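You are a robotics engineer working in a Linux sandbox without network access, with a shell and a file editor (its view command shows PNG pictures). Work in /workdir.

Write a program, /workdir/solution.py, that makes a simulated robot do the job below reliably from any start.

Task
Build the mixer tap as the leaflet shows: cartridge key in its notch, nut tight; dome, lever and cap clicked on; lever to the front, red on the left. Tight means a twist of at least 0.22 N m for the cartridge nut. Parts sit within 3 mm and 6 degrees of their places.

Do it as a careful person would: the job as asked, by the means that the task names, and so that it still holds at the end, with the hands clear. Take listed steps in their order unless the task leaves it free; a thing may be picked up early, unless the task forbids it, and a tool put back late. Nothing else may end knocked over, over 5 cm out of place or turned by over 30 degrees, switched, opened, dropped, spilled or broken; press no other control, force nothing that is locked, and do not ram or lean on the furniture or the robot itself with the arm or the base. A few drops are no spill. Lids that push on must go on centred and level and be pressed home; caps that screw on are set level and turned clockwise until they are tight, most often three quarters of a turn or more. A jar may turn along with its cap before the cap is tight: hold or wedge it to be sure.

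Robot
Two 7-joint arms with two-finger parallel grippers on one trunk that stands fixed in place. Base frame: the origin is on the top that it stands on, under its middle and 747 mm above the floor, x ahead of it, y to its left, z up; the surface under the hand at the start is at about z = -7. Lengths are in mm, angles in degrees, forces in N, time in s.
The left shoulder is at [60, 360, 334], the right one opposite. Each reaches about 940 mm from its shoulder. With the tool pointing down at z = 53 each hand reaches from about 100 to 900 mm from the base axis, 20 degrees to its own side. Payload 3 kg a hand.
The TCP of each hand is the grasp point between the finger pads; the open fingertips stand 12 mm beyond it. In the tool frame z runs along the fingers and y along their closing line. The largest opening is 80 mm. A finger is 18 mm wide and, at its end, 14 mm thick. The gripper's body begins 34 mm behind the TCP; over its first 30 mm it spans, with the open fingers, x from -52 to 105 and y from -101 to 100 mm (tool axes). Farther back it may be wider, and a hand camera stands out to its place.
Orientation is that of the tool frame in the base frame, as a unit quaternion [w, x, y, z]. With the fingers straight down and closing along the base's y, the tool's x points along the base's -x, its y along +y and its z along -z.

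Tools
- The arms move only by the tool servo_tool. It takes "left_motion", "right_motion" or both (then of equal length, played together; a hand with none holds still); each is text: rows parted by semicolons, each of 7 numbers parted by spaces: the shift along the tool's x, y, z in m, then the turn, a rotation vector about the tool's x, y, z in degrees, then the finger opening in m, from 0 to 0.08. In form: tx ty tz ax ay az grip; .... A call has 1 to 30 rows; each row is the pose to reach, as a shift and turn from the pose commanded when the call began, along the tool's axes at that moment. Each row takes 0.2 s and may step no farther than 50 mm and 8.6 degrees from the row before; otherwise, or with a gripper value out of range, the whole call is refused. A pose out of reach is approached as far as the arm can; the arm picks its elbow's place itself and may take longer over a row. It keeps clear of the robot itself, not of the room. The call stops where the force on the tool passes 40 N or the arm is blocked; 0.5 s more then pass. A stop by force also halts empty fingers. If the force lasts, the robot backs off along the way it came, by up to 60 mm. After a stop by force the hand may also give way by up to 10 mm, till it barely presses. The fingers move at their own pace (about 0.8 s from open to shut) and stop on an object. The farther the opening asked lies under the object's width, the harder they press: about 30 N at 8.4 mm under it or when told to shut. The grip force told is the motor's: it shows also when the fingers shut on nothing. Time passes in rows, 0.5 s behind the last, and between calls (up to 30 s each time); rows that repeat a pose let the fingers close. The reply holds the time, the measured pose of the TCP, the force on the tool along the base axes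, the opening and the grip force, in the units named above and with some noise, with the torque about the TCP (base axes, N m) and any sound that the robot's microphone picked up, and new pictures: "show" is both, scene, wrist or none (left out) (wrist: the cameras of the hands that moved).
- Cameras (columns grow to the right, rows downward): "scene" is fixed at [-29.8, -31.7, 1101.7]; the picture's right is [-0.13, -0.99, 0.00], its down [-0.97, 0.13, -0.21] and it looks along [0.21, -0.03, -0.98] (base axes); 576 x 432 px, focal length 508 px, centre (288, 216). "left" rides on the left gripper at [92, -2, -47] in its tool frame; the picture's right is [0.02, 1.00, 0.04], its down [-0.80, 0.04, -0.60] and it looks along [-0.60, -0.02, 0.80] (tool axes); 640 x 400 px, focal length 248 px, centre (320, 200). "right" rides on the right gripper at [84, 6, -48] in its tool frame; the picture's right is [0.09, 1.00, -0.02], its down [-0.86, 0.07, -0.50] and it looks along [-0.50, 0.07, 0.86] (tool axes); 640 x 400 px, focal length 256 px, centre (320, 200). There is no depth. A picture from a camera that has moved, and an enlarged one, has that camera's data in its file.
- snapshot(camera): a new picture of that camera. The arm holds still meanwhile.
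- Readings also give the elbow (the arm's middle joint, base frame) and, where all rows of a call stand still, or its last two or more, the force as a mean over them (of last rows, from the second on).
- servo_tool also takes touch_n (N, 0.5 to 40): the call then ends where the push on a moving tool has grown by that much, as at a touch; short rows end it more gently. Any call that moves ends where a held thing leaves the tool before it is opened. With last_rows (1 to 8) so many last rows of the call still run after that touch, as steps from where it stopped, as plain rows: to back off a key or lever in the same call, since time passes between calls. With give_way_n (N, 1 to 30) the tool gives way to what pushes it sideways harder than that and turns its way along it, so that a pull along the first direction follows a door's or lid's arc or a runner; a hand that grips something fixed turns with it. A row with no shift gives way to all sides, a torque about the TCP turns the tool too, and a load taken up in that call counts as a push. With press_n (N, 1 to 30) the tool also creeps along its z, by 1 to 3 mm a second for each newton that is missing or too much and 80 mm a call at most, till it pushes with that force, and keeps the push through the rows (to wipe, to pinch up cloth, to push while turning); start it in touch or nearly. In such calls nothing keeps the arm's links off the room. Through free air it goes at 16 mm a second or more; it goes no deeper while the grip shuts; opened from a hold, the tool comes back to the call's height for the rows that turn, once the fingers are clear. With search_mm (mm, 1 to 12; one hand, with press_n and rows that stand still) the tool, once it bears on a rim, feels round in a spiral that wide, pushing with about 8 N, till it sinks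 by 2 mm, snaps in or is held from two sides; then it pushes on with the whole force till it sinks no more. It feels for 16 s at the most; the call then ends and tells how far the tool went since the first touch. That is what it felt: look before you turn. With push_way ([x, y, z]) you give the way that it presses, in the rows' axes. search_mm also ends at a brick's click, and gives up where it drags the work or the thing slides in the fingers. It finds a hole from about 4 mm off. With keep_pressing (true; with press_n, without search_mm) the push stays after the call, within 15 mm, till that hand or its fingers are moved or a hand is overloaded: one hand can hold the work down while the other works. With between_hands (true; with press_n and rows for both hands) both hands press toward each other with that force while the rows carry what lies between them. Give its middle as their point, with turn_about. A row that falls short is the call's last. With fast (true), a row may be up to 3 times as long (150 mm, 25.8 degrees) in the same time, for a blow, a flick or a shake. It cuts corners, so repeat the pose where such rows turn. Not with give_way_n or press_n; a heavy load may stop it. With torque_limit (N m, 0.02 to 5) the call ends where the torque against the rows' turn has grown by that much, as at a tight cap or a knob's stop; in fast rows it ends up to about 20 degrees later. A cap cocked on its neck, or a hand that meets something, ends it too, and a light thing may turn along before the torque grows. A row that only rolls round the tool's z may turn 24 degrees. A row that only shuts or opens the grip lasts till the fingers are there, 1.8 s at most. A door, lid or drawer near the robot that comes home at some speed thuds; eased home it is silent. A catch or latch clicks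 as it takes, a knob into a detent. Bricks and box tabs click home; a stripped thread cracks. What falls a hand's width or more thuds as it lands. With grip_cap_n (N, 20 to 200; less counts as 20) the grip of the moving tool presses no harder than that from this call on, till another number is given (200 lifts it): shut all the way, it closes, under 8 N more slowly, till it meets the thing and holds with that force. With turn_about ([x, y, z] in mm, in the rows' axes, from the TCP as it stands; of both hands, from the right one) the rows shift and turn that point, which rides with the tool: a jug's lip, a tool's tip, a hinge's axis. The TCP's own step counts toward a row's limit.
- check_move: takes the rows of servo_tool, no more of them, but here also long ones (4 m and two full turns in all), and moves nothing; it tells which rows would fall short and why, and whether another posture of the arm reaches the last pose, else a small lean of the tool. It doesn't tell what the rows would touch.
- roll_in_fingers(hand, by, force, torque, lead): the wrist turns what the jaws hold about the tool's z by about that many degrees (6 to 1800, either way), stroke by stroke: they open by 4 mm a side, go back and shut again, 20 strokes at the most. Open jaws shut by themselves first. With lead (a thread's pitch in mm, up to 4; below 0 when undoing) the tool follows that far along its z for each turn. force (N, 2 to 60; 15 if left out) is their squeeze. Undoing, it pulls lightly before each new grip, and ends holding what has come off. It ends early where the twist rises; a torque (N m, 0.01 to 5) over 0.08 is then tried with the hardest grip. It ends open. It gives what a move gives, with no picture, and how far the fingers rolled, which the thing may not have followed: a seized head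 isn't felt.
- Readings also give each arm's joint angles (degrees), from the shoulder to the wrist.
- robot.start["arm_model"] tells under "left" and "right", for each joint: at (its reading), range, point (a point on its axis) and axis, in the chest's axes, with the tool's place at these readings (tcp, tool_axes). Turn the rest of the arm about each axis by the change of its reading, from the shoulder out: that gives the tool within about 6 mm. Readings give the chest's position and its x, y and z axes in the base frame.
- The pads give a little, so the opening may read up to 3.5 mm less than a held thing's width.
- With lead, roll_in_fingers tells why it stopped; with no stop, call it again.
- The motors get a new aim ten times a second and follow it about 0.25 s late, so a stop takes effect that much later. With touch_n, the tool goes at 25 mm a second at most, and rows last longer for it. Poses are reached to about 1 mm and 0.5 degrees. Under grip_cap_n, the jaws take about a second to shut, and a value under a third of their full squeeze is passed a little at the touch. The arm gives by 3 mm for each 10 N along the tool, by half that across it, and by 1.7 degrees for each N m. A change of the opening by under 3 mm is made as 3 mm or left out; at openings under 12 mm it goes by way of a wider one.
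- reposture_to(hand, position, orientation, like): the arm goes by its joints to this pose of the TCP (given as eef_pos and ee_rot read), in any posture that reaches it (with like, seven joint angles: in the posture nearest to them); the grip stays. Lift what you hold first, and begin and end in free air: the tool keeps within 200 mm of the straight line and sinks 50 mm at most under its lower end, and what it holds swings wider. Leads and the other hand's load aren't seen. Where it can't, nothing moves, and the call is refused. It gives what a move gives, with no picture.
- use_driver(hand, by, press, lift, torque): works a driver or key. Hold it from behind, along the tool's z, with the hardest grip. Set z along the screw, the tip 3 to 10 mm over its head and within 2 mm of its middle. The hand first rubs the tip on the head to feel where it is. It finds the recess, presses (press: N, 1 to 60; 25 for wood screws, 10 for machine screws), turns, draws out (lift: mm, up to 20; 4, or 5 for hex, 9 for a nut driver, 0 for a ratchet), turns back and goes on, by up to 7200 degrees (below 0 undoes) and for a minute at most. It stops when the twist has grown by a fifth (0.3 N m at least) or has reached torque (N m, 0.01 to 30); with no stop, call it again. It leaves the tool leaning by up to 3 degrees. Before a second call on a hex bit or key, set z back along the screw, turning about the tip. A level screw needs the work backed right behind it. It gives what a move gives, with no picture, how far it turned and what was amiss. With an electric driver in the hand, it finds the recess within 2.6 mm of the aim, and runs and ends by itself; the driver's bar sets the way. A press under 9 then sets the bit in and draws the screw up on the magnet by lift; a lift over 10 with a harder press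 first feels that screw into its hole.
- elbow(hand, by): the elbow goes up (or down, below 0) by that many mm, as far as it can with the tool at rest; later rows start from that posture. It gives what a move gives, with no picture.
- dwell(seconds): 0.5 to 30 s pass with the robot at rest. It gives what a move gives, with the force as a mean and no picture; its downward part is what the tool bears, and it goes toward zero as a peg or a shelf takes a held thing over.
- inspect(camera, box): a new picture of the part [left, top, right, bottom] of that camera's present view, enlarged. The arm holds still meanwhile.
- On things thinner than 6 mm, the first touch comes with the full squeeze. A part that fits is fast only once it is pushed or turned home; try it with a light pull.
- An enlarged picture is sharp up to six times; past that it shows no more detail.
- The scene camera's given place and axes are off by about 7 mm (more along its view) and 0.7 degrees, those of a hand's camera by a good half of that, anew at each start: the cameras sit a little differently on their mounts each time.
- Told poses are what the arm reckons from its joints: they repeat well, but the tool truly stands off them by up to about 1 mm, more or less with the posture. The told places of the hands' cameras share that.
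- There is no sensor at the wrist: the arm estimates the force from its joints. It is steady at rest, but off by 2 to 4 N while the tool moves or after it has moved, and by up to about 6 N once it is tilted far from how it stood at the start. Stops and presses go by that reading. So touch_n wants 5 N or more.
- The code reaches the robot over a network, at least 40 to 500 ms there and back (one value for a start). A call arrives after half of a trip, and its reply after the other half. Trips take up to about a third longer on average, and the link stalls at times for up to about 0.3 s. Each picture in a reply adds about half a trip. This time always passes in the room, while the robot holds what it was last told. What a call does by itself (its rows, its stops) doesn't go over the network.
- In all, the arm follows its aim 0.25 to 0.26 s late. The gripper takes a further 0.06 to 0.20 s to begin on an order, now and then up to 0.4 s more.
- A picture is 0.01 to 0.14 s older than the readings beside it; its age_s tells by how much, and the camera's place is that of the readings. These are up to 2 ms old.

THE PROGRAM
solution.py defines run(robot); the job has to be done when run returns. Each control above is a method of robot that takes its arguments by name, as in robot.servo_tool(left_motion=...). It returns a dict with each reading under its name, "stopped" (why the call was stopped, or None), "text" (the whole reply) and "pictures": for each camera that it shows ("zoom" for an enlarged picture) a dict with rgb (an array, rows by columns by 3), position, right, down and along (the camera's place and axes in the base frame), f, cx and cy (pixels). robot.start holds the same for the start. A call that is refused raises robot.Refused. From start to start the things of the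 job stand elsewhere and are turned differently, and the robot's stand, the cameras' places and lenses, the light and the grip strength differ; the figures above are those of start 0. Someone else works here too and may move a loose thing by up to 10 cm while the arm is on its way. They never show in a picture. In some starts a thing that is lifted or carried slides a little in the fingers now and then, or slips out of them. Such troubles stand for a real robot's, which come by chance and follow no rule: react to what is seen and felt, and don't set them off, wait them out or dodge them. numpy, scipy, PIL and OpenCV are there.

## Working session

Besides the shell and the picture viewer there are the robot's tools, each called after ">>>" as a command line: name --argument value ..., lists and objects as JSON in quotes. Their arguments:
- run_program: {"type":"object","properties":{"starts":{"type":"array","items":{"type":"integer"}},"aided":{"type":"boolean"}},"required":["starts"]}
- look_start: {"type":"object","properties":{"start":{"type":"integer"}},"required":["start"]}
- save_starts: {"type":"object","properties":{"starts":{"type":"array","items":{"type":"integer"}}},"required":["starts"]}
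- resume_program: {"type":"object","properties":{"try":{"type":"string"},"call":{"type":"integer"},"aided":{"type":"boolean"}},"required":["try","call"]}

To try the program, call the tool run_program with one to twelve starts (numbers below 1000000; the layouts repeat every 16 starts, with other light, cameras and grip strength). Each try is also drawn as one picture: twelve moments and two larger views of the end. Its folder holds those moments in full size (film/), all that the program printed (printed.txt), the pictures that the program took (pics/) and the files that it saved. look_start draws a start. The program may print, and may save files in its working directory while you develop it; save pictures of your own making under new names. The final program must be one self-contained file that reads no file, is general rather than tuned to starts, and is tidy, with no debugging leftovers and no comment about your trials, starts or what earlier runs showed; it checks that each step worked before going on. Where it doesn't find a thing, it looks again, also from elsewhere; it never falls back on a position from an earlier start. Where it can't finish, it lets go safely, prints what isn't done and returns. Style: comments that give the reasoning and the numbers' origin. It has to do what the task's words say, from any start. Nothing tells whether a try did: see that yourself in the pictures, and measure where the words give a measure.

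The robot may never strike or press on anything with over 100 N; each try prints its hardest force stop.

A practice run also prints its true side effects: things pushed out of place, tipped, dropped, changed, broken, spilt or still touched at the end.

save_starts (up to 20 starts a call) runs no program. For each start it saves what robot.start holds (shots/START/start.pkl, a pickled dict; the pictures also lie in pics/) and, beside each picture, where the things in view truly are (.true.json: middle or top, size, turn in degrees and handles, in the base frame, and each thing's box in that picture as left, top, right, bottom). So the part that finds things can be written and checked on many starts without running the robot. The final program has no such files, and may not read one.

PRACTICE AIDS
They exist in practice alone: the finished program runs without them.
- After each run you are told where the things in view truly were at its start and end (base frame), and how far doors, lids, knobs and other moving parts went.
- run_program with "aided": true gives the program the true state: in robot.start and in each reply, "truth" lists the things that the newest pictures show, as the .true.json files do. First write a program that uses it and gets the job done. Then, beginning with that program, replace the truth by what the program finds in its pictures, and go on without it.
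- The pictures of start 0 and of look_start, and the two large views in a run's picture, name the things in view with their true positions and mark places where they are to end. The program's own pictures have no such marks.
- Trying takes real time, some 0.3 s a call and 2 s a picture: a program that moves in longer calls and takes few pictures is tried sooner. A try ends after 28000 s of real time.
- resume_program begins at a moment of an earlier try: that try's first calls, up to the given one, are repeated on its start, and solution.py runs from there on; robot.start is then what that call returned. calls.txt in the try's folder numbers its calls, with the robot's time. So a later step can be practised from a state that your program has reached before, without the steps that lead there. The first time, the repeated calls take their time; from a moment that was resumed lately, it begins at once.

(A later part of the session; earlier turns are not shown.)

```bash
cd /workdir && cat src/4_survey.py src/5_arm.py
```

```text
# --------------------------------------------------------------------------------------------
# Finding things on the top
# --------------------------------------------------------------------------------------------

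class Grid:
    """Square cells over all of the top that the hands reach: rows along x, columns along y."""
    corner = np.array([-160.0, -800.0])
    extent = np.array([900.0, 1600.0])

    def __init__(self, cell):
        self.cell = cell
        self.shape = tuple((self.extent / cell).astype(int))
        self.xy = (self.corner + cell * np.indices(self.shape).transpose(1, 2, 0)).astype(np.float32)

    def index(self, points):
        cells = np.round((points[..., :2] - self.corner) / self.cell).astype(int)
        return tuple(np.moveaxis(np.clip(cells, 0, np.array(self.shape) - 1), -1, 0))

    def near(self, pose, radius):
        return np.linalg.norm(self.xy - np.float32(pose[:2, 3]), axis=-1) < radius

    def plan(self, view, image, z):
        """An image of a view, redrawn on the level plane at z."""
        square = np.float32([(0, 0), (1, 0), (0, 1), (1, 1)]) * 40 + view.tool[:2, 3]
        mapping = cv2.getPerspectiveTransform(
            view.project(np.c_[square, np.full(4, z)]).astype(np.float32),
            ((square - self.corner) / self.cell)[:, ::-1].astype(np.float32))
        return cv2.warpPerspective(image, mapping, self.shape[::-1])

    def stamp(self, points, values=1.0):
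        """A filter that averages over these offsets."""
        half = int(abs(points[:, :2]).max() / self.cell) + 2
        kernel = np.zeros((2 * half + 1,) * 2, np.float32)
        np.add.at(kernel, tuple(np.round(points[:, :2] / self.cell + half).astype(int).T), values)
        return kernel / len(points)

    def disc(self, radius):
        return cv2.getStructuringElement(cv2.MORPH_ELLIPSE, (2 * round(radius / self.cell) + 1,) * 2)

    def bar(self, depth, width, yaw):
        half = int(np.hypot(depth, width) / 2 / self.cell)
        cells = np.mgrid[-half:half + 1, -half:half + 1, 0:1][..., 0].transpose(1, 2, 0)
        local = apply(turn(z=-yaw), cells * self.cell)
        return np.all(abs(local) < (depth / 2, width / 2, 1), axis=-1).astype(np.uint8)


FINE, COARSE = Grid(1.25), Grid(2.5)


def likely_spots(view, model, z, allowed, count):
    """Where the view shows the circles and colours of a part's top face, if that lay at z."""
    directions = grain(*slopes_of(FINE.plan(view, view.image, z)), 1.4 if model.kind == 'spout' else 0.8)
    radii = [radius for radius, height in model.shape.circles[:2] if abs(height) < 2]
    rim = np.vstack([around(model.scale * radius, 0, 240) for radius in radii])
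    wanted = doubled(unit(rim[:, 1::-1]))  # the plan's columns run along y
    edges = sum(cv2.filter2D(directions[..., k], -1, FINE.stamp(rim, wanted[:, k])) for k in (0, 1))
    score = edges * FINE.plan(view, view.clear, z) * np.kron(allowed, np.ones((2, 2), bool))
    for name, patch in model.shape.colours:
        patch = model.scale * patch
        plan = FINE.plan(view, view.painted(name), z + patch[0, 2])
        score *= 0.2 + 0.8 * cv2.filter2D(plan, -1, FINE.stamp(patch))
    spots = []
    for _ in range(count):
        row, column = np.unravel_index(score.argmax(), score.shape)
        if score[row, column] > 0.03:
            spots.append(np.r_[FINE.xy[row, column], z])
        cv2.circle(score, (int(column), int(row)), int(model.radius / FINE.cell), 0, -1)
    return spots


def merit_of(views, model, pose):
    """How surely the views show that part there, from 0 to 1."""
    merits = []
    for view in views:
        points, tangents = model.edges(view, pose)
        colour = model.colour_fit(view, pose, model.shape.colours + model.shape.marks)
        if len(points) > 60 and colour is not None:
            merits.append(agreement(view, points, tangents, np.zeros((1, 3)), 0.3)[0] * colour)
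    # Glare or a neighbour may spoil one view, so the best one counts for half.
    return float(max(merits) + np.mean(merits)) / 2 if merits else 0.0


# How high over the top a part's foot usually lies, and at most: the rings wait on stands.
PERCHES = {'body': (0, 0), 'ring': (17, 20), 'stop': (17, 20), 'spout': (10, 35)}


def posed(position, yaw, tip=0.0):
    return placed(turn(z=yaw) @ turn(y=tip), position)


def sightings(views, model, table, allowed):
    """The likeliest places of an upright part in the allowed cells, as (merit, thing)."""
    usual, highest = PERCHES.get(model.kind, (0, 15))
    levels = table + model.height + np.arange(-8, highest + 9, 2.0)
    tips = (13, 0, 7, 18) if model.kind == 'spout' else (0,)  # it rests on its hub and its nose
    slack = (5, 5, 5, 3, 3, 8) if model.kind == 'spout' else (5, 5, 5, 0, 0, 8)
    yaws = range(0, 360, 5 if model.shape.limb else 15) if model.shape.marks else [0]
    for view in views:
        spots = likely_spots(view, model, table + usual + model.height, allowed, 8)
        roughs = [best_turn([view], model, [posed(spot, yaw, tips[0]) for yaw in yaws])[0]
                  for spot in spots]
        for rough in sorted(roughs, key=lambda pose: merit_of([view], model, pose))[-3:]:
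            yaw, rim = heading(rough[:3, 0]), apply(rough, around(model.radius, 0))
            seeing = [other for other in views if other is view or other.covers(rim).all()]
            guesses = [posed(view.on_level(rough[:3, 3], z), yaw, tip)
                       for tip in tips for z in levels]
            pose, _ = match(seeing, model, guesses, (1.5, 1.5, 0), slack, step=1.5, keep=1)
            if model.shape.marks:
                guesses = [posed(pose[:3, 3], yaw + more, tip)
                           for more in range(-16, 17, 2) for tip in tips]
                pose, _ = best_turn(seeing, model, guesses)
                pose, _ = refine(seeing, model, pose, slack, (2.5, 1.5, 1))
            yield merit_of(seeing, model, pose), Thing(model, pose)


LYING = 0.28  # the merit from which a part counts as found lying somewhere


def resting(model, roll):
    """A part's pose as it lies at that roll on the plane z = 0, with its core over the origin."""
    pose = turn(y=model.shape.rests.get(roll, 0)) @ turn(roll) @ shift(z=model.height / 2)
    return raised(pose, -apply(pose, model.rims)[:, 2].min())


def match_lying(view, model, guesses, span):
    """Like `match`, but by colour as well: a part on its side shows few and confusing edges."""
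    def covered(pose, shifts):
        return sample(other, view.project(model.crest(pose) + shifts[:, None])).mean(axis=(1, 2)) ** 2

    other, starts = view.painted('other'), []
    shifts = np.mgrid[-span:span + 1:2, -span:span + 1:2, 0:1].reshape(3, -1).T
    for guess in guesses:
        points, tangents = model.edges(view, guess)
        scores = agreement(view, points[::2], tangents[::2], shifts, 1.2) * covered(guess, shifts)
        starts.append((scores.max(), shift(*shifts[scores.argmax()]) @ guess))
    fits = [refine([view], model, start, (3, 3, 2, 3, 3, 4), (2.5, 1.8, 1.2, 0.8, 0.5, 0.4))
            for _, start in sorted(starts, key=lambda start: start[0])[-6:]]
    return max(((pose, share * covered(pose, np.zeros((1, 3)))[0]) for pose, share in fits),
               key=lambda fit: fit[1])


def lying(views, kind, scale, spots, span):
    """The ways in which a part may lie near spots of the ground, as (merit, thing)."""
    for roll in SHAPES[kind].rests:
        model = Model(kind, scale, fallen=roll != 0)
        yaws = range(0, 360, 3 if model.shape.limb or roll == 90 else 15)
        guesses = [posed(spot, yaw) @ resting(model, roll) for spot in spots for yaw in yaws]
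        poses, merits = zip(*(match_lying(view, model, guesses, span) for view in views))
        yield (float(max(merits) + np.mean(merits)) / 2,
               Thing(model, poses[np.argmax(merits)], roll, suspect=True))


BOARD = 8.0     # the thickness of the parts' board
FREE = -1000.0  # the height of a cell with nothing on it


def shown_as(views, name, z):
    """The coarse cells at level z that some view shows in that colour."""
    return np.any([COARSE.plan(view, view.painted(name) * view.clear, z) > 0.5 for view in views], axis=0)


def opened(mask, figure):
    """The parts of a mask that a figure fits into."""
    return cv2.morphologyEx(mask.astype(np.uint8), cv2.MORPH_OPEN, figure) > 0


def distance_from(mask):
    return COARSE.cell * cv2.distanceTransform((~mask).astype(np.uint8), cv2.DIST_L2, 5)


def robot_heights():
    """The robot's own post and arm bases over the coarse cells, measured in its pictures."""
    x, y = COARSE.xy[..., 0], abs(COARSE.xy[..., 1])
    return np.max([12 * ((abs(x - 50) < 112) & (abs(y - 360) < 96)),
                   45 * (np.hypot(x, y) < 58),
                   107 * ((x < 74) & (y < 28)),
                   400 * ((x < 25) & (y < 25)),
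                   400 * (np.hypot(np.maximum(x - 60, 0), y - 360) < 72)], axis=0)


def wall_heights(views, table):
    """The leaflet, and all beyond the top's far edge: wide areas where no view shows green.
    They are taken to rise from their near edge as the leaflet does, by a good 70 degrees, and
    on to a height that no hand crosses, for there may be a wall."""
    wood = opened(shown_as(views, 'warm', table + BOARD), COARSE.disc(30))
    covered = ~shown_as(views, 'green', table) & ~wood & (COARSE.xy[..., 0] > 360)
    wide = np.any([opened(covered, COARSE.bar(70, 220, yaw)) for yaw in range(-32, 33, 8)], axis=0)
    return np.minimum(np.cumsum(wide, axis=0) * COARSE.cell * np.tan(np.radians(72)), 500)


def ground_heights(views, table, walls, known):
    """The z of all but the tap and its parts, which cover the `known` cells. Whatever covers
    the top and is not the parts' wooden board is taken to be as high as a carton."""
    wood = opened(shown_as(views, 'warm', table + BOARD), COARSE.disc(3))
    wood = ~opened(~wood, COARSE.disc(10))
    board = wood & (distance_from(opened(wood, COARSE.disc(45))) < 25)
    robot = robot_heights()
    apart_from_all = distance_from(known | board | (walls > 0) | (robot > 0)) > 45
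    others = opened(~shown_as(views, 'green', table) & apart_from_all & (COARSE.xy[..., 0] > 200),
                    COARSE.disc(10))
    layers = (robot, 0), (walls, table), ((BOARD - 3) * board, table), (80 * others, table)
    return np.max([np.where(layer > 0, layer + foot, FREE) for layer, foot in layers], axis=0)


def stray_spots(views, model, table, allowed):
    """Where something small covers the top or the board in the allowed cells."""
    covered = ~shown_as(views, 'green', table)
    if model.kind != 'nut':  # brass has the colour of wood
        covered &= ~shown_as(views, 'warm', table + BOARD)
    small = covered & allowed & (distance_from(opened(covered, COARSE.disc(35))) > 8)
    disc = COARSE.disc(model.radius)
    filled = cv2.filter2D(opened(small, COARSE.disc(3)).astype(np.float32), -1, disc / disc.sum())
    for _ in range(4):
        row, column = np.unravel_index(filled.argmax(), filled.shape)
        if filled[row, column] > 0.15:
            yield np.r_[COARSE.xy[row, column], table]
        cv2.circle(filled, (int(column), int(row)), int(70 / COARSE.cell), 0, -1)


@dataclass(eq=False)
class Thing:
    model: Model
    pose: np.ndarray
    roll: int = 0          # 0 if it is upright, else how it has fallen over (see Shape.rests)
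    suspect: bool = False  # whether a close look has to settle that

    @property
    def kind(self):
        return self.model.kind

    @property
    def core(self):
        """The pose of the middle of its round core."""
        return self.pose @ shift(z=-self.model.height / 2)

    def top(self, span=0.0):
        """The z of the top of its round core, outside of a circle that wide."""
        if self.roll:
            return apply(self.pose, self.model.hull)[:, 2].max()
        tops = [top for _, outer, _, top in self.model.shape.solids if outer > span / 2]
        return self.pose[2, 3] + self.model.scale * max(tops)

    def ball(self, margin, core=False):
        """The middle and the radius of a ball round it, or round its round core alone."""
        model = self.model
        more = 0 if core else (model.reach - model.radius) / 2
        return apply(self.pose, (more, 0, -model.height / 3)), max(model.radius, model.height * 0.75) + more + margin

    def hides(self, eye, points):
        return self.model.hides(self.pose, eye, points)

    def heights(self, core=True):
        """The z of its upper side over the coarse cells."""
        model, result = self.model, np.full(COARSE.shape, FREE, np.float32)
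        if self.kind == 'base':  # 100 x 149 mm, with a low screwed tab at either end
            x, y = np.moveaxis(abs((COARSE.xy - self.pose[:2, 3]) @ self.pose[:2, :2]), -1, 0)
            result[(x < 13) & (y < 94)] = self.pose[2, 3] - 24
            result[(x < 50 * model.scale) & (y < 74.5 * model.scale)] = self.pose[2, 3] + 1
            return result
        up = turn(self.roll)[2, :3]
        discs = [(middle + radius * up, radius) for middle, radius in model.shape.limb
                 if not model.round_only]
        discs += [((0, outer * up[1], z), outer) for _, outer, *ends in model.shape.solids
                  for z in (ends if self.roll else ends[1:]) if core]
        for top, radius in discs:
            middle = shift(*model.world(self.pose, top))
            inside = COARSE.near(middle, radius * model.scale)
            result[inside] = np.maximum(result[inside], middle[2, 3])
        return result


def under(things):
    """The coarse cells that these things cover."""
    return np.any([thing.heights() > FREE for thing in things], axis=0)


def box_points(x, y, z, spacing):
    """Points on the faces of a box that spans these ranges."""
    axes = [np.linspace(*span, int(abs(span[1] - span[0]) / spacing) + 2) for span in (x, y, z)]
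    points = np.stack(np.meshgrid(*axes), -1).reshape(-1, 3)
    return points[np.any((points == points.min(0)) | (points == points.max(0)), axis=1)]


def finger_points(opening):
    """Both fingers in the tool frame: 18 x 14 mm at their rounded ends, bent outward above."""
    half = opening / 2
    one = np.vstack([box_points((-7, 7), (half, half + 14), (TIP - 1, TIP), 4),
                     box_points((-9, 9), (half, half + 14), (-6, TIP - 2), 4),
                     box_points((-10, 10), (half + 10, half + 23), (-22, -20), 6),
                     box_points((-11, 11), (half + 12, half + 32), (-34, -32), 6)])
    return np.vstack([one, one * (1, -1, 1)])


def hand_points(mount):
    """The rest of a hand in the tool frame, as measured in the other hand's pictures: its beam,
    the box on one side, the camera on its strut on the other, and the wrist."""
    strut = between((25, 0, -93), apply(mount, (0, 0, -13)))
    return np.vstack([box_points((-22, 22), (-101, 101), (-100, -34), 9),
                      box_points((-52, -22), (-17, 17), (-83, -43), 8),
                      apply(mount, box_points((-14, 14), (-14, 14), (-27, 0), 8)),
< truncated lines 301-328 >
...f self.overlap(fingers, 2.5 * step) > -1 or self.overlap(hand, 5 * step) > -3 * step:
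                return step
        return 5


# --------------------------------------------------------------------------------------------
# The arms
# --------------------------------------------------------------------------------------------

DOWN = turn(y=180)  # fingers down, with the camera on the robot's side of them
WIDE = 80.0         # the largest opening
NARROW = 14.0       # an opening at which the fingers hide little from a distant view
STICTION = np.diag([0.6] * 3 + [0.2] * 3) ** 2  # the variance of a hand's pose about its aim
OUT_OF_REACH = 'out of reach'


def hand_yaw(pose):
    """How far the closing line of the fingers is turned from that of DOWN."""
    return heading(pose[:3, 1]) - 90.0


def blend(a, b, part):
    return placed(a @ turn(*part * rotation_vector(inverse(a) @ b)),
                  a[:3, 3] + part * (b[:3, 3] - a[:3, 3]))


def apart(a, b):
    """How different two poses are; a degree counts as a millimetre."""
    step = inverse(a) @ b
    return float(np.linalg.norm([*step[:3, 3], *rotation_vector(step)]))


def told_camera(picture):
    camera = shift(*picture['position'])
    camera[:3, :3] = Rotation.from_matrix(
        np.c_[picture['right'], picture['down'], picture['along']]).as_matrix()
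    return camera


def rows_text(start, poses, opening):
    rows, last = [], np.zeros(3)
    for pose in poses:
        step = inverse(start) @ pose
        vector = rotation_vector(step)
        # Past half a turn the vector has to grow on, or the wrist would go round the other way.
        last = min(vector, vector - 360 * unit(vector), key=lambda v: np.linalg.norm(v - last))
        rows.append(' '.join(f'{value:.5f}' for value in (*step[:3, 3] / 1000, *last, opening / 1000)))
    return ';'.join(rows)


class Arm:
    """One arm with its gripper and its camera."""

    def __init__(self, robot, side):
        self.robot, self.side = robot, side
        self.sign = 1 if side == 'left' else -1
        self.shoulder = np.add(robot.start['chest position'],
                               robot.start['arm_model'][side]['point'][1])
        self.opening = WIDE
        self.palette = None
        self.clicked = False  # whether a catch was heard to take, and not to let go again
        self.load = []  # points on the underside of what it carries, in the tool frame
        self.read(robot.start)
        self.aim, self.doubt = self.pose, 0.1 * STICTION
        picture = robot.start['pictures'][side]
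        self.focal, self.frame = picture['f'], np.array(picture['rgb'].shape[1::-1])
        self.mount = self.told_mount = inverse(self.pose) @ told_camera(picture)
        self.hand = hand_points(self.mount)

    def read(self, reply):
        self.reply = reply
        w, *xyz = reply[self.side + '_ee_rot']
        self.pose = shift(*reply[self.side + '_eef_pos'])
        self.pose[:3, :3] = Rotation.from_quat([*xyz, w]).as_matrix()
        self.width = reply[self.side + '_gripper_width']
        self.force = np.array(reply[self.side + '_wrist_force'])
        self.joints = np.array(reply[self.side + '_joint angles'])
        for sound in re.findall('snap|pop', str(reply.get('heard'))):
            self.clicked = sound == 'snap'

    def servo(self, poses, **options):
        """Plays poses as rows. Returns why they were not all played, or None."""
        options[self.side + '_motion'] = rows_text(self.aim, poses, self.opening)
        self.read(self.robot.servo_tool(**options))
        stopped = self.reply['stopped']
        if 'out of reach' in self.reply['text']:
            self.forget_aim()
            return stopped or (OUT_OF_REACH if apart(self.pose, poses[-1]) > 3 else None)
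        if not stopped:
            self.track_aim(poses[-1])
        elif "row's line" in stopped:  # a touch, after which the hand may give way a little
            passed = [blend(a, b, part) for a, b in zip([self.aim, *poses], poses)
                      for part in np.linspace(0, 1, 21)]
            self.aim = min(passed, key=lambda pose: apart(pose, self.pose))
            self.doubt += STICTION
        if apart(self.aim, self.pose) > 15 or (stopped and "row's line" not in stopped):
            self.forget_aim()
        return stopped

    # Rows count from the pose commanded, which the readings don't tell. It is tracked row by
    # row, and a Kalman filter wears down what doubt a stop has left about it.

    def forget_aim(self):
        self.aim, self.doubt = self.pose, 4 * STICTION

    def track_aim(self, aim):
        carry = np.eye(6)
        carry[:3, 3:] = np.radians(np.cross(np.eye(3), (aim - self.aim)[:3, 3])).T
        self.aim, self.doubt = aim, carry @ self.doubt @ carry.T

    def correct_aim(self):
        """In free air the hand comes as near to its aim as its joints' friction allows."""
        off = np.r_[(self.pose - self.aim)[:3, 3], rotation_vector(self.pose @ inverse(self.aim))]
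        self.doubt += np.diag(np.maximum(off ** 2 - 5 * STICTION.diagonal(), 0))
        gain = self.doubt @ np.linalg.inv(self.doubt + STICTION)
        step = gain @ off
        self.aim = placed(turn(*step[3:]) @ self.aim, self.aim[:3, 3] + step[:3])
        self.doubt -= gain @ self.doubt

    def go(self, *targets, pace=40.0, back_out=True, **options):
        """Moves through the targets in straight lines, by `pace` mm a row. Returns why it
        stopped early, or None."""
        poses = []
        for a, b in zip((self.aim, *targets), targets):
            step = inverse(a) @ b
            count = int(max(np.linalg.norm(step[:3, 3]) / pace,
                            np.linalg.norm(rotation_vector(step)) / 8.3)) + 1
            poses += [blend(a, b, (k + 1) / count) for k in range(count)]
        most = 30 if pace < 10 else 20  # rows to a call; 20 long ones make under half a turn
        for rows in np.array_split(poses, -(-len(poses) // most)):
            start = self.aim
            stopped = self.servo(list(rows), **options)
            if stopped == OUT_OF_REACH and back_out:  # the way in is the one sure way out
                self.go(*rows[-2::-1], start, pace=pace, back_out=False)
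            if stopped:
                return stopped
        return None

    def move(self, *targets, **options):
        """Like `go`, for moves that should meet nothing."""
        far = apart(self.aim, targets[-1]) > 3
        stopped = self.go(*targets, **options)
        if stopped:
            raise Trouble(f'the {self.side} hand was held up ({stopped.split(";")[0]})')
        if far:
            self.correct_aim()

    def push(self, target, force, pace=1.5):
        """Goes down to a target or till it pushes with that force, and eases off again."""
        self.go(target, pace=pace, touch_n=force)
        sunk = self.pose[2, 3] - self.aim[2, 3]
        if sunk > 1.5:
            self.go(raised(self.aim, sunk))

    def set_opening(self, opening):
        self.opening = float(np.clip(opening, 0, WIDE))
        self.servo([self.aim] * 3)

    def roll(self, by, **options):
        """Turns what lies between the fingers, with the hardest squeeze: under a lighter one
        the pads slide round unnoticed. Returns whether the twist stopped it."""
        self.read(self.robot.roll_in_fingers(hand=self.side, by=by, force=30, **options))
        self.opening = min(self.width, WIDE)
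        self.forget_aim()
        stopped = self.reply['stopped'] or ''
        if 'force' in stopped and 'twist' not in stopped:
            raise Trouble(f'the {self.side} hand was held up while it turned')
        return 'twist' in stopped

    def take_posture(self, pose, like):
        *xyz, w = Rotation.from_matrix(pose[:3, :3]).as_quat().tolist()
        self.read(self.robot.reposture_to(hand=self.side, position=pose[:3, 3].tolist(),
                                          orientation=[w, *xyz], like=list(map(float, like))))
        self.aim, self.doubt = pose, STICTION.copy()
        self.correct_aim()

    def centre_elbow(self):
        """The first and third joints share every swing, so the third creeps off. That changes
        the arm's small errors, and near 90 degrees it jerks or flips over. So the joint is
        brought back; low down, by steps so small that the hand strays by a few mm only."""
        allowed, most = 30, 40 if self.aim[2, 3] > 300 else 18
        while allowed < abs(crept := self.joints[2]) < 90:
            step = np.clip(crept, -most, most)
            with contextlib.suppress(self.robot.Refused):
                self.take_posture(self.aim, self.joints + (step, 0, -step, 0, 0, 0, 0))
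            allowed = 12 if abs(self.joints[2]) < abs(crept) - 2 else np.inf

    @property
    def flipped(self):
        return self.joints[5] < 0 and abs(self.joints[4]) > 90

    def untangle(self):
        """A cramped arm or a flipped wrist can't follow rows far; it is sorted out higher up."""
        self.go(raised(self.aim, 150), back_out=False)
        foot, bearing = shift(*self.shoulder[:2]), self.bearing(self.pose[:3, 3])
        upright = foot @ turn(z=bearing) @ shift(np.clip(gap(foot, self.pose), 250, 450), 0, 400)
        self.take_posture(upright @ DOWN, [-self.sign * bearing, -29, 0, 137, 0, 71, 0])

    def bearing(self, point):
        return heading(point - self.shoulder)

    def twist(self, pose):
        """The angle of the last joint at a pose, counted from the middle of its range."""
        return wrap(self.sign * (hand_yaw(pose) - self.bearing(apply(pose, (0, 0, -207)))) + 45)

    def posture(self, pose):
        """How far the wrist is from the shoulder, and how far it is bent with the elbow on top.
        From the arm's model: the wrist's centre lies 207 mm behind the TCP and 88 mm toward the
        shoulder; upper arm and forearm span 327 and 393 mm, the latter 12 degrees off its axis."""
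        way, along = apply(pose, (0, 0, -207)) - self.shoulder, pose[:3, 2]
        out = unit(way * (1, 1, 0))
        way -= 88 * unit(out - (out @ along) * along)
        stretch = np.linalg.norm(way)
        corner = np.arccos(min((393 ** 2 + stretch ** 2 - 327 ** 2) / (2 * 393 * stretch), 1))
        forearm = np.degrees(np.arcsin(way[2] / stretch) - corner) - 12
        return stretch, forearm - heading((along @ out, along[2]))

    def strain(self, pose):
        """0 for an easy pose, 1 where a joint's range ends unless the elbow swings aside."""
        stretch, bend = self.posture(pose)
        return max(0, (abs(self.twist(pose)) - 125) / 32, (5 - bend) / 30,
                   (270 - stretch) / 62, (stretch - 660) / 55)

    def arc(self, a, b, turning=(0.0, 1.0), front=420.0, spacing=1.0):
        """Poses that swing round the shoulder from a to b, but not needlessly far ahead, where
        the leaflet stands. The wrist turns the way it can, during the given part of the swing."""
        ends = np.array([(np.linalg.norm((pose[:3, 3] - self.shoulder)[:2]),
                          self.bearing(pose[:3, 3]), pose[2, 3]) for pose in (a, b)])
        swing = ends[1, 1] - ends[0, 1]
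        rough = self.sign * (self.twist(b) - self.twist(a))
        twist = rough + wrap(hand_yaw(b) - hand_yaw(a) - swing - rough)
        count = max((abs(swing) + abs(twist) / np.ptp(turning)) / 8, gap(a, b) / 24)
        poses = []
        for part in np.linspace(0, 1, int(count / spacing) + 2):
            radius, bearing, z = ends[0] + part * (ends[1] - ends[0])
            position = apply(turn(z=bearing), (radius, 0, 0)) + (*self.shoulder[:2], z)
            limits = [end[0, 3] - gap(end, shift(*position)) for end in (a, b)]
            position[0] = min(position[0], max(front, *limits))
            turned = ramp(part, *turning)
            poses.append(placed(turn(z=part * swing + turned * twist)
                                @ blend(a, turn(z=-swing - twist) @ b, turned), position))
        return poses

    def reaches(self, poses):
        """Whether the arm says that it can follow these poses from where it is."""
        rows = {self.side + '_motion': rows_text(self.aim, poses, self.opening)}
        try:
            return 'fall short' not in self.robot.check_move(**rows)['text']
        except self.robot.Refused:
            return False

    def view_of(self, picture, rgb=None, factor=1):
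        self.pose = told_camera(picture) @ inverse(self.told_mount)
        return View(picture['rgb'] if rgb is None else rgb, factor * picture['f'],
                    (factor * picture['cx'], factor * picture['cy']),
                    self.pose @ self.mount, self.pose, self.width, self.palette)

    def enlarge(self, corner, size):
        box = [int(round(value)) for value in (*corner, *(corner + size))]
        return self.robot.inspect(camera=self.side, box=box)['pictures']['zoom']

    def look(self, point, radius):
        """An enlarged view of a ball round a point."""
        local = apply(inverse(self.pose @ self.mount), point)
        distance = np.linalg.norm(local)
        part = np.clip(2 * radius * self.focal * distance / local[2] ** 2 / self.frame[1], 0.2, 1)
        size = self.frame * round(part * 40) / 40  # whole pixels, in the frame's own proportions
        middle = self.frame / 2 + self.focal * local[:2] / local[2]
        return self.view_of(self.enlarge(np.clip(middle - size / 2, 0, self.frame - size).round(), size))

    def overview(self):
        """The whole view at twice the resolution, from four enlarged quarters. Each has an
        exposure of its own, which is matched to that of the plain picture."""
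        plain = self.robot.snapshot(camera=self.side)['pictures'][self.side]
        rgb = cv2.resize(plain['rgb'], None, fx=2, fy=2).astype(np.float32)
        width, height = self.frame
        for u, v in itertools.product((0, width), (0, height)):
            quarter = rgb[v:v + height, u:u + width]
            sharp = self.enlarge(np.array([u, v]) / 2, self.frame / 2)['rgb']
            quarter[:] = sharp * np.median(quarter[..., 1] / np.maximum(sharp[..., 1], 1))
        return self.view_of(plain, rgb, 2)

    def calibrate(self):
        """The camera's told place is several mm off. The pads show where it truly is against
        the grasp point, which is all that matters for gripping and fitting."""
        views, self.mount = [], self.told_mount
        for opening, sides in ((WIDE, [-1, 1]), (NARROW, [0])):
            self.set_opening(opening)
            for side in sides:
                view = self.look(apply(self.pose, (0, 45 * side, 2)), 21)
                views.append(view.moved(inverse(view.tool)))
        pads, share = match(views, Pads, [np.eye(4)], (12, 10, 15), (20, 20, 20, 2, 2, 2), step=1.2)
        if share < 0.7:
            raise Trouble(f'the {self.side} camera does not show the finger pads')
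        self.mount = inverse(pads) @ self.mount
        self.hand = hand_points(self.mount)
```

```bash
cd /workdir && cat src/6_bench.py
```

```text
# --------------------------------------------------------------------------------------------
# The bench: what stands where, and how the hands get about on it
# --------------------------------------------------------------------------------------------

# How much a sighting counts. Plain metal circles are easily seen on other parts, too.
TRUST = dict(cartridge=2.0, stop=2.0, cap=2.0, ring=2.0, lever=1.7, spout=1.15, nut=1.0, dome=1.0)
LOOKOUTS = [(290, 170, 500), (330, 330, 480), (230, 150, 470)]  # the left camera's; used in turn
TWISTS = (-100, 0, 100)  # the wrist's turns from which the body is measured
REST_POSTURE = [-47, -31, -20, 137, -10, 72, 10]  # the elbow leans a little against the next swing
ROOM_COST = [np.inf, 70, 30, 12, 4, 0]  # by Terrain.room, in units of one degree of tilt
HEADROOM = 85.0  # over the top; no loose thing but the leaflet stands as high


def effort(arm, pose, fingers, terrain, lift):
    """How hard it is to get down to a pose from `lift` over it; infinite if it can't be done."""
    strain = max(arm.strain(raised(pose, z)) for z in (0, lift / 2, lift))
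    if strain > 1.25:
        return np.inf
    return 40 * strain ** 2 + 120 * ramp(strain, 0.95, 1.1) + ROOM_COST[terrain.room(pose, fingers, arm.hand)]


@dataclass
class Way:
    """One of the ways to do something: the poses that an arm has to get to, one after another."""
    cost: float
    arm: Arm
    poses: list

    def resembles(self, other, within):
        return (self.arm is other.arm and len(self.poses) >= len(other.poses)
                and all(apart(a, b) < within for a, b in zip(self.poses, other.poses)))


class Bench:
    def __init__(self, robot):
        self.arms = [Arm(robot, 'left'), Arm(robot, 'right')]
        self.table, self.scale = -5.0, 0.98  # first guesses, until the body has been measured
        self.ground = np.maximum(robot_heights(), 300 * (COARSE.xy[..., 0] > 400))
        self.body = self.base = None
        self.loose, self.fitted = [], []
        self.mistaken = []  # sightings that a close look did not bear out
        self.refused = []   # ways that an arm can't go
        self.unlucky = []   # ways that ended in trouble
        self.chosen = None  # the way last chosen
        self.rims = {}      # the middle of the body's rim as each arm reckons it, by TWISTS
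        self.lookouts = itertools.cycle(LOOKOUTS)

    def model(self, kind, **options):
        return Model(kind, self.scale, **options)

    def things(self):
        return [thing for thing in (self.base, self.body, *self.loose, *self.fitted) if thing]

    def terrain(self, coreless=(), without=(), also=()):
        things = [thing for thing in (*self.things(), *also) if thing not in without]
        layers = [self.ground] + [thing.heights(thing not in coreless) for thing in things]
        return Terrain(layers, self.table - 3)  # fingertips may come right down to the top

    def top(self):
        """The z of the top of the tap as it stands."""
        return max(thing.top() for thing in (self.body, *self.fitted))

    def trued(self, arm, pose):
        """A pose at the tap, corrected for this arm's own small errors."""
        rim = [np.interp(arm.twist(pose), TWISTS, values) for values in self.rims[arm].T]
        return shift(*rim - self.body.pose[:3, 3]) @ pose

    # ---- Getting about

    def routes(self, arm, target):
        """Ways to a spot over a target that keep hand and load well off everything, best first."""
        terrain = self.terrain()
        points = np.vstack([arm.hand, finger_points(max(arm.width, arm.opening)), *arm.load])
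        routes = []
        for turning, front in itertools.product(((0, 1), (0.5, 1), (0, 0.5)), (420, 380, 330)):
            poses, needs = arm.arc(arm.aim, target, turning, front), []
            for pose in poses:
                at = apply(pose, points)
                lift = max(terrain.overlap(at, 15) + 15, self.table + HEADROOM - at[:, 2].min(), 0)
                while lift < 250 and arm.posture(raised(pose, lift))[1] < 12:
                    lift += 15  # a wrist that turns while it is straight may flip over
                needs.append(pose[2, 3] + lift)
            needs = maximum_filter1d(needs, 3)
            heights = np.minimum(np.maximum.accumulate(needs),
                                 np.maximum.accumulate(needs[::-1])[::-1])
            poses = [raised(pose, z - pose[2, 3]) for pose, z in zip(poses, heights)]
            strain = max(map(arm.strain, poses))
            routes.append((heights.mean() + 0.3 * len(poses) + 40 * strain ** 2, poses))
        return [poses for _, poses in sorted(routes, key=lambda route: route[0])]

    def open_route(self, arm, poses):
        """A route to the first of some poses from which the arm gets on to the rest, or None."""
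        onward = [pose for a, b in zip(poses, poses[1:]) for pose in arm.arc(a, b, spacing=5)[1:]]
        for route in self.routes(arm, poses[0])[:2 if onward else 6]:
            stride = len(route) // max(27 - len(onward), 4) + 1  # a call takes 30 rows
            if arm.reaches([*route[:-1:stride], route[-1], poses[0], *onward]):
                return route
        return None

    def easiest(self, ways, what):
        """The cheapest way that its arm says it can go."""
        def cost(way):
            return way.cost + 20 * sum(way.resembles(other, 25) for other in self.unlucky)

        for way in sorted((way for way in ways if way.cost < np.inf), key=cost):
            if any(way.resembles(other, 4) for other in self.refused):
                continue
            arm, self.chosen = way.arm, way
            for other in self.arms:
                if other is not arm:
                    self.park(other)
            if self.open_route(arm, way.poses):
                return way
            # It may only be the arm's present posture that is in the way.
            if not arm.load and self.park(arm) and self.open_route(arm, way.poses):
                return way
            self.refused.append(way)
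        self.refused.clear()  # they get another chance at the next try
        raise Trouble(f'no hand gets at the {what}')

    def travel(self, arm, target):
        route = self.open_route(arm, [target])
        if not route:
            arm.untangle()
            route = self.open_route(arm, [target])
        if not route:
            raise Trouble(f'the {arm.side} hand finds no way')
        route = [route[0], *route]  # the arm cuts corners, so it waits a row once it has risen
        for stage in np.array_split(route, len(route) // 9 + 1):
            arm.move(*stage, pace=30)
            arm.centre_elbow()
        # Under the headroom the hand feels its way: something may have been put there meanwhile.
        safe = raised(target, max(self.table + HEADROOM + TIP - target[2, 3], 0))
        if apart(arm.aim, safe) > 0.01:
            arm.move(safe, pace=30)
        if apart(safe, target) > 0.01:
            arm.move(target, pace=5, touch_n=10)

    def park(self, arm):
        """Takes an arm out of the way. Returns whether it had to move."""
        rest = shift(200, 735 * arm.sign, 400) @ turn(z=70 * arm.sign) @ DOWN
        if gap(arm.pose, rest) < 20:
            return False
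        self.travel(arm, rest)
        if abs(arm.joints - REST_POSTURE).max() > 25:
            arm.take_posture(rest, REST_POSTURE)
        return True

    def freshen(self):
        """Gives an arm whose elbow has crept far round a new start."""
        for arm in self.arms:
            if abs(arm.joints[2]) > 50:
                self.park(arm)

    # ---- Looking about

    def go_aloft(self):
        """Brings both cameras high over the top, looking straight down."""
        x, y, z = next(self.lookouts)
        for arm in sorted(self.arms, key=lambda arm: arm.sign * arm.pose[1, 3]):
            if arm.pose[2, 3] < 370 or arm.sign * arm.pose[1, 3] < 100:
                self.travel(arm, shift(420, 300 * arm.sign, 400) @ DOWN)
        for arm in self.arms:
            arm.opening = NARROW
            tool = DOWN @ turn(y=35) @ shift(*-arm.mount[:3, 3])
            self.travel(arm, shift(x, y * arm.sign, z) @ tool)

    def overviews(self):
        views = [arm.overview() for arm in self.arms]
        for arm, view in zip(self.arms, views):
            arm.palette = view.palette = Palette(view)
        return views

    def survey(self, views, wanted, astray=None):
        """Looks for the wanted kinds of parts, and maps all else that stands about. The kind
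        that has gone astray is also looked for upside down and on its side."""
        walls = wall_heights(views, self.table)
        allowed = (walls == 0) & (robot_heights() < 20)
        if not self.rims:
            self.find_tap(views, allowed)
        allowed &= distance_from(self.body.heights() > FREE) > 12
        found, wanted, self.loose = [], list(wanted), []
        for kind in dict.fromkeys(wanted):
            found += [(TRUST[kind] * merit, thing) for merit, thing in
                      sightings(views, self.model(kind), self.table, allowed & self.untried(kind))]
        for merit, thing in sorted(found, key=lambda sighting: -sighting[0]):
            taken = any(gap(thing.pose, other.pose) < 0.8 * (thing.model.radius + other.model.radius)
                        for other in self.loose)
            if merit > 0.25 and thing.kind in wanted and not taken:
                wanted.remove(thing.kind)
                self.loose.append(thing)
        if astray and SHAPES[astray].rests:
            self.seek(views, astray, allowed & self.untried(astray))
        self.ground = ground_heights(views, self.table, walls, under(self.things()))
        for thing in self.loose:  # a single view tells heights poorly
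            floor = self.table + BOARD * (self.ground[COARSE.index(thing.pose[:3, 3])] > FREE)
            thing.pose[2, 3] = max(thing.pose[2, 3], floor + thing.model.height * (not thing.roll))

    def untried(self, kind):
        """A spot is given up only once two close looks have failed on it."""
        return sum(COARSE.near(thing.core, 16) for thing in self.mistaken if thing.kind == kind) < 2

    def seek(self, views, kind, allowed):
        """Weighs a part's upright sighting against whatever else lies about unexplained."""
        def best(spot):
            seeing = [view for view in views if view.shows(spot)] or views
            return max(lying(seeing, kind, self.scale, [spot], 16), key=lambda fit: fit[0])

        sighted = [thing for thing in self.loose if thing.kind == kind]
        self.loose = [thing for thing in self.loose if thing.kind != kind]
        allowed = allowed & (distance_from(under(self.things())) > 5)
        found = [best(spot) for spot in stray_spots(views, self.model(kind), self.table, allowed)]
        for thing in sighted:  # it may lean on something, so it needn't fit well
            thing.suspect = True
            found.append((max(best(np.r_[thing.core[:2, 3], self.table])[0] + 0.05, LYING), thing))
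        merit, thing = max(found, key=lambda fit: fit[0], default=(0, None))
        self.loose += [thing] * (merit >= LYING)

    def find_tap(self, views, allowed):
        model, base = self.model('body'), self.model('base')
        merit, body = max(sightings(views, model, self.table, allowed),
                          key=lambda sighting: sighting[0], default=(0, None))
        if merit < 0.15:
            raise Trouble("the tap's body is not in sight")
        foot = raised(body.pose, base.height - model.height)[:3, 3]
        guess, _ = best_turn(views, base, turned(shift(*foot), 90))
        guess, _ = refine(views, base, guess, (2, 2, 2, 0, 0, 5), (4, 3, 2))
        self.base, self.body = Thing(base, guess), body
        self.table = body.pose[2, 3] - model.height

    def rim_ways(self, arm, twist):
        """Ways to look at the body's rim. An arm that stands near it has to lean its hand."""
        middle = self.body.pose[:3, 3]
        terrain, fingers = self.terrain(), finger_points(WIDE)
        for tilt, height in itertools.product((0, -10, 10, -20, 20), range(45, 200, 15)):
            pose = (shift(*middle) @ turn(z=arm.bearing(middle)) @ shift(z=height) @ turn(y=tilt)
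                    @ turn(z=arm.sign * (twist - 45)) @ DOWN)
            yield Way(2 * effort(arm, pose, fingers, terrain, 0) + abs(tilt) + height / 3, arm, [pose])

    def measure_tap(self, arm):
        """The body's rim and notch as this arm reckons them, from three sides."""
        views, arm.opening = [], WIDE
        for twist in TWISTS:
            self.travel(arm, *self.easiest(self.rim_ways(arm, twist), 'tap').poses)
            views.append(arm.look(raised(self.body.pose, -8)[:3, 3], 32))
        if not self.rims:
            self.scale = self.measure_scale(views)
        model = self.model('body', round_only=True)
        pose, share = match(views, model, [self.body.pose], (4, 4, 6), (5, 5, 5, 0, 0, 0))
        if share < 0.4:
            raise Trouble("the tap's rim does not show clearly")
        self.rims[arm] = np.array([refine([view], model, pose, (2, 2, 0, 0, 0, 0))[0][:3, 3]
                                   for view in views])
        model, base = self.model('body'), self.model('base')
        pose, _ = best_turn(views, model, turned(pose))
        self.body = Thing(model, refine(views, model, pose, (1, 1, 1, 0, 0, 10))[0])
        self.table = pose[2, 3] - model.height
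        self.base = Thing(base, placed(self.base.pose, (*pose[:2, 3], self.table + base.height)))

    def measure_scale(self, views):
        def fit(scale, guess, span):
            model = Model('body', scale, round_only=True)
            return match(views, model, [guess], span, (5, 5, 5, 0, 0, 0), keep=1)

        rough = {scale: fit(scale, self.body.pose, (4, 4, 6)) for scale in np.arange(0.9, 1.07, 0.015)}
        scale = max(rough, key=lambda scale: rough[scale][1])
        scales = scale + np.linspace(-0.024, 0.024, 17)
        shares = np.array([fit(other, rough[scale][0], (0, 0, 0))[1] for other in scales])
        return float(np.average(scales, weights=ramp(shares, shares.max() - 0.1, shares.max())))

    def locate(self, view, thing):
        """Measures a loose part closely. Returns whether it was found."""
        if thing.suspect:
            spots = [(*thing.core[:2, 3], self.table + z) for z in (0, BOARD)]
            merit, found = max(lying([view], thing.kind, self.scale, spots, 14),
                               key=lambda fit: fit[0])
            if merit > LYING and (found.roll or thing.roll):
                thing.model, thing.pose, thing.roll = found.model, found.pose, found.roll
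            if thing.roll:
                return merit > LYING
        return self.locate_upright(view, thing)

    def locate_upright(self, view, thing):
        screens = [Terrain([other.heights() for other in self.things() if other is not thing], FREE)]
        model, core = (self.model(thing.kind, screens=screens, round_only=only) for only in (False, True))

        def fit(middle, tilts, span, tilt=5):
            guesses = [middle @ turn(y=y) @ turn(x) for x in tilts for y in tilts]
            return match([view], core, guesses, span, (*span, tilt, tilt, 0), 1 + span[0] / 20, 8)

        def fits():
            """The likelier places come first; one view can hardly tell a small part's height."""
            position, yaw = thing.pose[:3, 3], heading(thing.pose[:3, 0])
            if position[2] < self.table + model.height + 4 and thing.kind != 'spout':
                yield fit(posed((*position[:2], self.table + model.height), yaw), [0], (8, 8, 0.5), 1)
            yield fit(thing.pose, (-4, 0, 4), (5, 5, 7))
            upright = posed(position, yaw, 10 * (thing.kind == 'spout'))
            yield fit(upright, [0], (16, 16, 22))
            yield fit(upright, range(-16, 17, 4), (5, 5, 7))

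        pose, bar = None, SEEN
        for found, share in fits():
            if share > bar and found[2, 3] > self.table + model.height - 3:
                pose, bar = found, share + 0.08
            if bar > 0.78:
                break
        if pose is None:
            return False
        # Colour only settles doubtful cases, for chrome takes on that of its neighbours.
        if bar < 0.68 and (model.colour_fit(view, pose, model.shape.colours[:1]) or 0) < 0.33:
            return False
        if model.shape.marks:
            pose, _ = best_turn([view], model, turned(pose))
            tilt = 2 if model.shape.limb else 0.5
            pose, _ = refine([view], model, pose, (0.5, 0.5, 0.5, tilt, tilt, 20))
        thing.pose = pose
        return True
```

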